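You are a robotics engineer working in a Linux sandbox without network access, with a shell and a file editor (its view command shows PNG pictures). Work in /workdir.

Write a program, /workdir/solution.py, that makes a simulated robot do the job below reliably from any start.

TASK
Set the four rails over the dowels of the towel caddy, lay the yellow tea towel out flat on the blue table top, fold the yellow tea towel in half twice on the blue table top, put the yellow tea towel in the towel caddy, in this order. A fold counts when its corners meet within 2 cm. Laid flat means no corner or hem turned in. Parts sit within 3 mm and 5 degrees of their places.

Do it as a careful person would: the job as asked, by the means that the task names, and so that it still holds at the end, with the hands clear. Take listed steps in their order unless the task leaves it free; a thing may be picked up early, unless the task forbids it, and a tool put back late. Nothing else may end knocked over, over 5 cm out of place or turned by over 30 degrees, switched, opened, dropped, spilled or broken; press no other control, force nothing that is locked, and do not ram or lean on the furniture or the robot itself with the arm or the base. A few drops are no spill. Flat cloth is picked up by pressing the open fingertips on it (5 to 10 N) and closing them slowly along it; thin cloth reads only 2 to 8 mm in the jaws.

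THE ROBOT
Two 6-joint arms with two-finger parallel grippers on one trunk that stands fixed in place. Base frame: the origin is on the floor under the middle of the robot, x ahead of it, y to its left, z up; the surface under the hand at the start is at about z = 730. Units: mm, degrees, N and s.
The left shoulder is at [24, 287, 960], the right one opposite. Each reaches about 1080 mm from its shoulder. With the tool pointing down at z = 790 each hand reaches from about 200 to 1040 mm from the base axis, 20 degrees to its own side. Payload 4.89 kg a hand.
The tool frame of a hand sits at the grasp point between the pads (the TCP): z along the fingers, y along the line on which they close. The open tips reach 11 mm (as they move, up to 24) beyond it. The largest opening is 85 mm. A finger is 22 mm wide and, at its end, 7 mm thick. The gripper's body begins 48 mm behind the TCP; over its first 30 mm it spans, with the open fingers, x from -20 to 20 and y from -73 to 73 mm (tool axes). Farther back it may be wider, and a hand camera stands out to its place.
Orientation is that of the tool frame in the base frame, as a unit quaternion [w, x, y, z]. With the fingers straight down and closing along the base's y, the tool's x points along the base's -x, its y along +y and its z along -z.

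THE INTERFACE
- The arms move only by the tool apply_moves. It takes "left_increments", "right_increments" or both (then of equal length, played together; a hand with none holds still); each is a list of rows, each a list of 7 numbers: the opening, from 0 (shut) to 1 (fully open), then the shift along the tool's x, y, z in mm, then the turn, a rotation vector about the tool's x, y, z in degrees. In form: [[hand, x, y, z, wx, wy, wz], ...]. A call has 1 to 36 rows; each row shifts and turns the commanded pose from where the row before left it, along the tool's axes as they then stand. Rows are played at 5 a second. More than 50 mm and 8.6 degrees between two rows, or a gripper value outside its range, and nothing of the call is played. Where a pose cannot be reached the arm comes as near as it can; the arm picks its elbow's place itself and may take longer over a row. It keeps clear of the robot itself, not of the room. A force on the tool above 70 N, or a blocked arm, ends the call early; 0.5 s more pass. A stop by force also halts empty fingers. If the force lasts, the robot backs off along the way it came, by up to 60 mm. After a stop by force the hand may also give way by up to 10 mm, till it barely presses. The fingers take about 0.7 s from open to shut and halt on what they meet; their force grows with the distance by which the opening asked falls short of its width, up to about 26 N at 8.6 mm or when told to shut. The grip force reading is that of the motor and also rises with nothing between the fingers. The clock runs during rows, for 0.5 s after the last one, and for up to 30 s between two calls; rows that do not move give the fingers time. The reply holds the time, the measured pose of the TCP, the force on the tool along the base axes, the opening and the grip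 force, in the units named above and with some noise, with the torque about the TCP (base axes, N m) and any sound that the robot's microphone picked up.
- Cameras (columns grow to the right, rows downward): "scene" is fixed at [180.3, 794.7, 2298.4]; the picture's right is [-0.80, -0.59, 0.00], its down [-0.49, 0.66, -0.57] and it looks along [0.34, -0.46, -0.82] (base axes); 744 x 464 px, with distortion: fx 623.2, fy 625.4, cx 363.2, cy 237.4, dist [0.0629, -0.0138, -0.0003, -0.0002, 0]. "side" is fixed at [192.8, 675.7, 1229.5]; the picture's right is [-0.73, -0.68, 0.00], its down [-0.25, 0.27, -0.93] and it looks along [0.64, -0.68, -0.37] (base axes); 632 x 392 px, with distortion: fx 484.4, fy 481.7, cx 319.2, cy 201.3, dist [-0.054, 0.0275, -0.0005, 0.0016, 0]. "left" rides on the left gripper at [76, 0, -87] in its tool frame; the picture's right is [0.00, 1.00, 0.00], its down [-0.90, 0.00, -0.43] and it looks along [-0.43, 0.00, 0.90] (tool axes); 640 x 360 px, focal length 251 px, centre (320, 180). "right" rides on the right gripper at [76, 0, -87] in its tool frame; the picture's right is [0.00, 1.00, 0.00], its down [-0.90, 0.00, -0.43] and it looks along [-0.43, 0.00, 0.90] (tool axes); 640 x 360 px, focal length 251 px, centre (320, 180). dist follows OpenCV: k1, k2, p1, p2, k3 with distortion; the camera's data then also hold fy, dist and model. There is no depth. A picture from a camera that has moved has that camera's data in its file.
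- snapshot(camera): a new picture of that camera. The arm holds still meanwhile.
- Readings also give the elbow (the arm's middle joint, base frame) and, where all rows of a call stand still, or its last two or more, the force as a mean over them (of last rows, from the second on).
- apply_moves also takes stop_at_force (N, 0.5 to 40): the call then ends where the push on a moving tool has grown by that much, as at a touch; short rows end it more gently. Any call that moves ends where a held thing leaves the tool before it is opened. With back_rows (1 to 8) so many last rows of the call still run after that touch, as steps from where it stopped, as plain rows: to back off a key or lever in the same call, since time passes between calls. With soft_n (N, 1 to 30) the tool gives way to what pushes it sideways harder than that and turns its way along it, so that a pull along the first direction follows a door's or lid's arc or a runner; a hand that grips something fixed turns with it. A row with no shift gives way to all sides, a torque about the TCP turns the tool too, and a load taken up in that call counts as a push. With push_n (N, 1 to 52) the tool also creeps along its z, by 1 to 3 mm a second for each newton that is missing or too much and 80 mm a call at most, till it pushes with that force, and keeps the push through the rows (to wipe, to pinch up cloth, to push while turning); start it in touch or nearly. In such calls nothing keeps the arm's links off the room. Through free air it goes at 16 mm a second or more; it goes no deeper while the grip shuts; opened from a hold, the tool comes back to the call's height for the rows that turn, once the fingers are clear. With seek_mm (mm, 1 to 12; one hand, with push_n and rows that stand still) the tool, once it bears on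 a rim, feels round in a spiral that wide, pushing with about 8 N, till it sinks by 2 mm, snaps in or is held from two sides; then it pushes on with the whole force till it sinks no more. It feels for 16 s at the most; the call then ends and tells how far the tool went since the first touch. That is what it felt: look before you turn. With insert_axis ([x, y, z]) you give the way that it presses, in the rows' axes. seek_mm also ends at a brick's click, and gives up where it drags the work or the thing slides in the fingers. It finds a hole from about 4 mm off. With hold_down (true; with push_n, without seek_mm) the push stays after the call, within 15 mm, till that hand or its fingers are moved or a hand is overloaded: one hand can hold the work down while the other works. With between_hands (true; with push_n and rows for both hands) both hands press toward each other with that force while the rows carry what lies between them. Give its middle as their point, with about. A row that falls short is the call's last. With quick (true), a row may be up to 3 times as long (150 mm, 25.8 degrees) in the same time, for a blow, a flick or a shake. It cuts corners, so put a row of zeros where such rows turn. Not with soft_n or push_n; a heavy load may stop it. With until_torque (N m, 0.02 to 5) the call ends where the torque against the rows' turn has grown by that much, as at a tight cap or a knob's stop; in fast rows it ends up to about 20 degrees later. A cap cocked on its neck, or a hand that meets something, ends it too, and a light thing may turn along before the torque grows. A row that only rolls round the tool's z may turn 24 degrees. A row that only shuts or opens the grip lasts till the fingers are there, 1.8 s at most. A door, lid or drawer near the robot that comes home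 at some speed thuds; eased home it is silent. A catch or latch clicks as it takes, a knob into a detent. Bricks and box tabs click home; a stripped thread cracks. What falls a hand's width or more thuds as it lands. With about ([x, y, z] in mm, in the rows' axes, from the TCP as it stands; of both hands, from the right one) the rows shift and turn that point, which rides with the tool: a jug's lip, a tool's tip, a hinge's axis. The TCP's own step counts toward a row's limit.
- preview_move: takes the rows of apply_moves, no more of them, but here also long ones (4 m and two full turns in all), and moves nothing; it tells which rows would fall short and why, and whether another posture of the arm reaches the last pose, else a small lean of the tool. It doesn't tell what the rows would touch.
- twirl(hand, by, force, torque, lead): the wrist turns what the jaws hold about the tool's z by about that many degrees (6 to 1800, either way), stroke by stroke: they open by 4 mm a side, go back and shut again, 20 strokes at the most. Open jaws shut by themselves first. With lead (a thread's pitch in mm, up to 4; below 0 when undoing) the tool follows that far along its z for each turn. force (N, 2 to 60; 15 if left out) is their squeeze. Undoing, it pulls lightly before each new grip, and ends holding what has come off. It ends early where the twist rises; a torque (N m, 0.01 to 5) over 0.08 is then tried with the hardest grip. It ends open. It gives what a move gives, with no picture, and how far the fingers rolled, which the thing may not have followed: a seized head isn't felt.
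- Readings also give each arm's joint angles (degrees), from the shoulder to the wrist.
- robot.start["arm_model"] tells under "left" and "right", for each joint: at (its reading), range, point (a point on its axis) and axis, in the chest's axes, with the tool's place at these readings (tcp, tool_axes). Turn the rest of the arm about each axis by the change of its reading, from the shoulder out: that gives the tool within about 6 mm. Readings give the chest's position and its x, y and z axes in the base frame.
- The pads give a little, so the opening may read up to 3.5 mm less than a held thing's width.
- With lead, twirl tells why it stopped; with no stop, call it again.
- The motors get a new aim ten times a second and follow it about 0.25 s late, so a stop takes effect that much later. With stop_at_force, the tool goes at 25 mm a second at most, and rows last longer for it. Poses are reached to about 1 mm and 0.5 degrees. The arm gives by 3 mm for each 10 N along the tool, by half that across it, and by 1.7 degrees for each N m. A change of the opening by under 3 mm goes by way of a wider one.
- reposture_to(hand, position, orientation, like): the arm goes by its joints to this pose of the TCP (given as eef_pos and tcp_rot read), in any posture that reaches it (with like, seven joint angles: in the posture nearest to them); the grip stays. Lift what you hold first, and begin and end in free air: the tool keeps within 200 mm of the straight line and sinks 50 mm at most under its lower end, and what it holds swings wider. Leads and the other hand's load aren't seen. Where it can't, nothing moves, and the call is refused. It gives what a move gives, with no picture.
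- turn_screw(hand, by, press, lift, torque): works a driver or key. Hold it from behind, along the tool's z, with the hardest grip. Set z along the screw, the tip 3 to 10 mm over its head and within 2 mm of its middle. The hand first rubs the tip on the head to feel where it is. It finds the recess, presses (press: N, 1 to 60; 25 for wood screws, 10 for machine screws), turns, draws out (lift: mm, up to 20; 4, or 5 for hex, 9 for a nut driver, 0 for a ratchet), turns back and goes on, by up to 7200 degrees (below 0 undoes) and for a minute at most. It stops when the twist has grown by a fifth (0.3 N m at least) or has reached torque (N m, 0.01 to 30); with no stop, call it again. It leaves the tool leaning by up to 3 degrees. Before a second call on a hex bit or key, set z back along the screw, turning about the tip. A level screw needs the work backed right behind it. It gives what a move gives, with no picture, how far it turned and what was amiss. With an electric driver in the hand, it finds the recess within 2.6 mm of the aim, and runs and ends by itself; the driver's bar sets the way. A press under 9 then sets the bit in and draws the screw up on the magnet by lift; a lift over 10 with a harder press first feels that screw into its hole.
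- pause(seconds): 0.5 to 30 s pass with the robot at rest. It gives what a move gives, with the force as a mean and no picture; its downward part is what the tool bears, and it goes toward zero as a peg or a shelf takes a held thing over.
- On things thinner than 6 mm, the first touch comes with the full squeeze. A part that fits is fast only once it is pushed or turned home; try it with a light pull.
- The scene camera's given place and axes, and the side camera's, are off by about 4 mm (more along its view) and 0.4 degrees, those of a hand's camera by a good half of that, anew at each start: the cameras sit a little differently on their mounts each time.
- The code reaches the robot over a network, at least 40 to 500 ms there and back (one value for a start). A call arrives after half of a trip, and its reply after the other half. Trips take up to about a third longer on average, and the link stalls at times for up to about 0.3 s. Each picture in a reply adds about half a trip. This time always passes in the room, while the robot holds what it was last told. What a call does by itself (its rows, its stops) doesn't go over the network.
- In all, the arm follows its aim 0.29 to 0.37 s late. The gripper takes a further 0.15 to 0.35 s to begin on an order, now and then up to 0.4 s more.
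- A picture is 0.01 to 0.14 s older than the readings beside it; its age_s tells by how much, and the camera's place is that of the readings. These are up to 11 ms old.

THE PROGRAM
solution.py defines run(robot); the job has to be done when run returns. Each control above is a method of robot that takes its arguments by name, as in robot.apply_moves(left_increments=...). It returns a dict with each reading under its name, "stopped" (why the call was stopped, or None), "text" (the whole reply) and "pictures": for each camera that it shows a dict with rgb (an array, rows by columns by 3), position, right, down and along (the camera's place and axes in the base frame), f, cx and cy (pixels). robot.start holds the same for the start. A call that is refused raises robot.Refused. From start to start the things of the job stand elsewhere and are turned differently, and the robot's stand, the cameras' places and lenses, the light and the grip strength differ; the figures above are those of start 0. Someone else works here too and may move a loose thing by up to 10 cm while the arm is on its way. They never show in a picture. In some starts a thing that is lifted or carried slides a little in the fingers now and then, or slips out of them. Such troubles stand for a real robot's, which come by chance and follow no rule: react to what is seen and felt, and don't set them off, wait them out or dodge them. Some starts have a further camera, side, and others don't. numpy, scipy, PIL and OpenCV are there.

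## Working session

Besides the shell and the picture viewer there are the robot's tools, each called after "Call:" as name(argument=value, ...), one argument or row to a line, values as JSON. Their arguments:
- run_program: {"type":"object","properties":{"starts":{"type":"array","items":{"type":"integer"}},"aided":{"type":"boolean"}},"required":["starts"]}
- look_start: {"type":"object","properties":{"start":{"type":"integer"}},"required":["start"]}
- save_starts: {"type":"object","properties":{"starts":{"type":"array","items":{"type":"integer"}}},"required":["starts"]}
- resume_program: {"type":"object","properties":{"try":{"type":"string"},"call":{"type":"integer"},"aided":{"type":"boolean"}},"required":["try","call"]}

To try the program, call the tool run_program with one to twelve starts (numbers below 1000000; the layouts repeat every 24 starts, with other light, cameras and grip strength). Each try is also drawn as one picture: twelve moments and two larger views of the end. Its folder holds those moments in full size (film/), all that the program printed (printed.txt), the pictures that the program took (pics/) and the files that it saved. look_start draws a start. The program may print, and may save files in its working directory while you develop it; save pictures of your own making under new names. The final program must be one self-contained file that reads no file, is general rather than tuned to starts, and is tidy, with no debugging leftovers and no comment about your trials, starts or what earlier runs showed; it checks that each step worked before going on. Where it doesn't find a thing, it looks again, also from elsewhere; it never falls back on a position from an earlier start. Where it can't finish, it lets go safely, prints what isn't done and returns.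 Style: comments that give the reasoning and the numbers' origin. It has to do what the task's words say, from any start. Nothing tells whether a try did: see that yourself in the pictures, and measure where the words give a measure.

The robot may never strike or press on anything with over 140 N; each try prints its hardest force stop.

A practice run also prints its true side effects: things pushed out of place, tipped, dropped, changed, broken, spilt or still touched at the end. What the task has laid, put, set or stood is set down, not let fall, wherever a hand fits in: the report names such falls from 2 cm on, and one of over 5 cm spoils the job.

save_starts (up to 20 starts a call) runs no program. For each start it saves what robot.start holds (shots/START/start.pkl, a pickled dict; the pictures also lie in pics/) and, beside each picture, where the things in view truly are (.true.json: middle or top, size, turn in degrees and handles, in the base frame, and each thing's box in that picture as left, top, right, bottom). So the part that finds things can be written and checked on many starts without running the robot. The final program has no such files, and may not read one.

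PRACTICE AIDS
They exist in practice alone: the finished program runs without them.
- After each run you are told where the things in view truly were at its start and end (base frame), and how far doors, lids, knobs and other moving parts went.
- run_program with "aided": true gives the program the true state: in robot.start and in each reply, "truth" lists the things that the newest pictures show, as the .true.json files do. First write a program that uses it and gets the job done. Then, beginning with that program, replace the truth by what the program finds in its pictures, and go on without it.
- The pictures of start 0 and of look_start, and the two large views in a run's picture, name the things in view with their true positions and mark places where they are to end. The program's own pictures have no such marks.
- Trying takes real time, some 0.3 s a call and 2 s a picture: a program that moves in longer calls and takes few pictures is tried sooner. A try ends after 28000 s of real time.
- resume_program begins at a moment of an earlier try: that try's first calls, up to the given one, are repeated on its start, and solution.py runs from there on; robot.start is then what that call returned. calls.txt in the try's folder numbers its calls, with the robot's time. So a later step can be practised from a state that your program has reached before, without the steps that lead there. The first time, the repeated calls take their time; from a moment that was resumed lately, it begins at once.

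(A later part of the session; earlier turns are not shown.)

View /tmp/m.jpg

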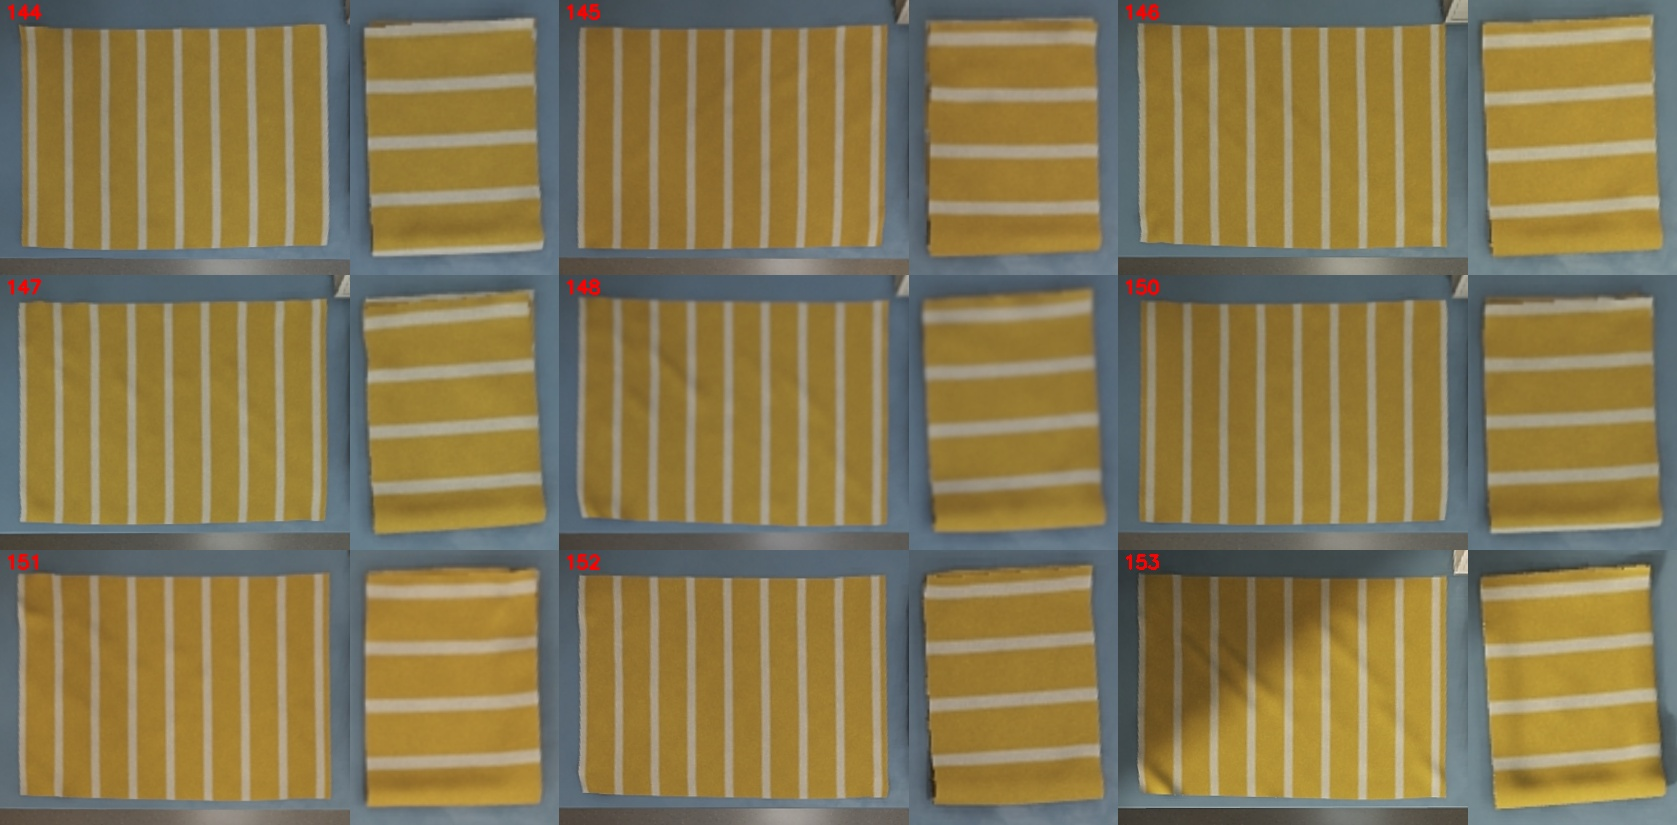

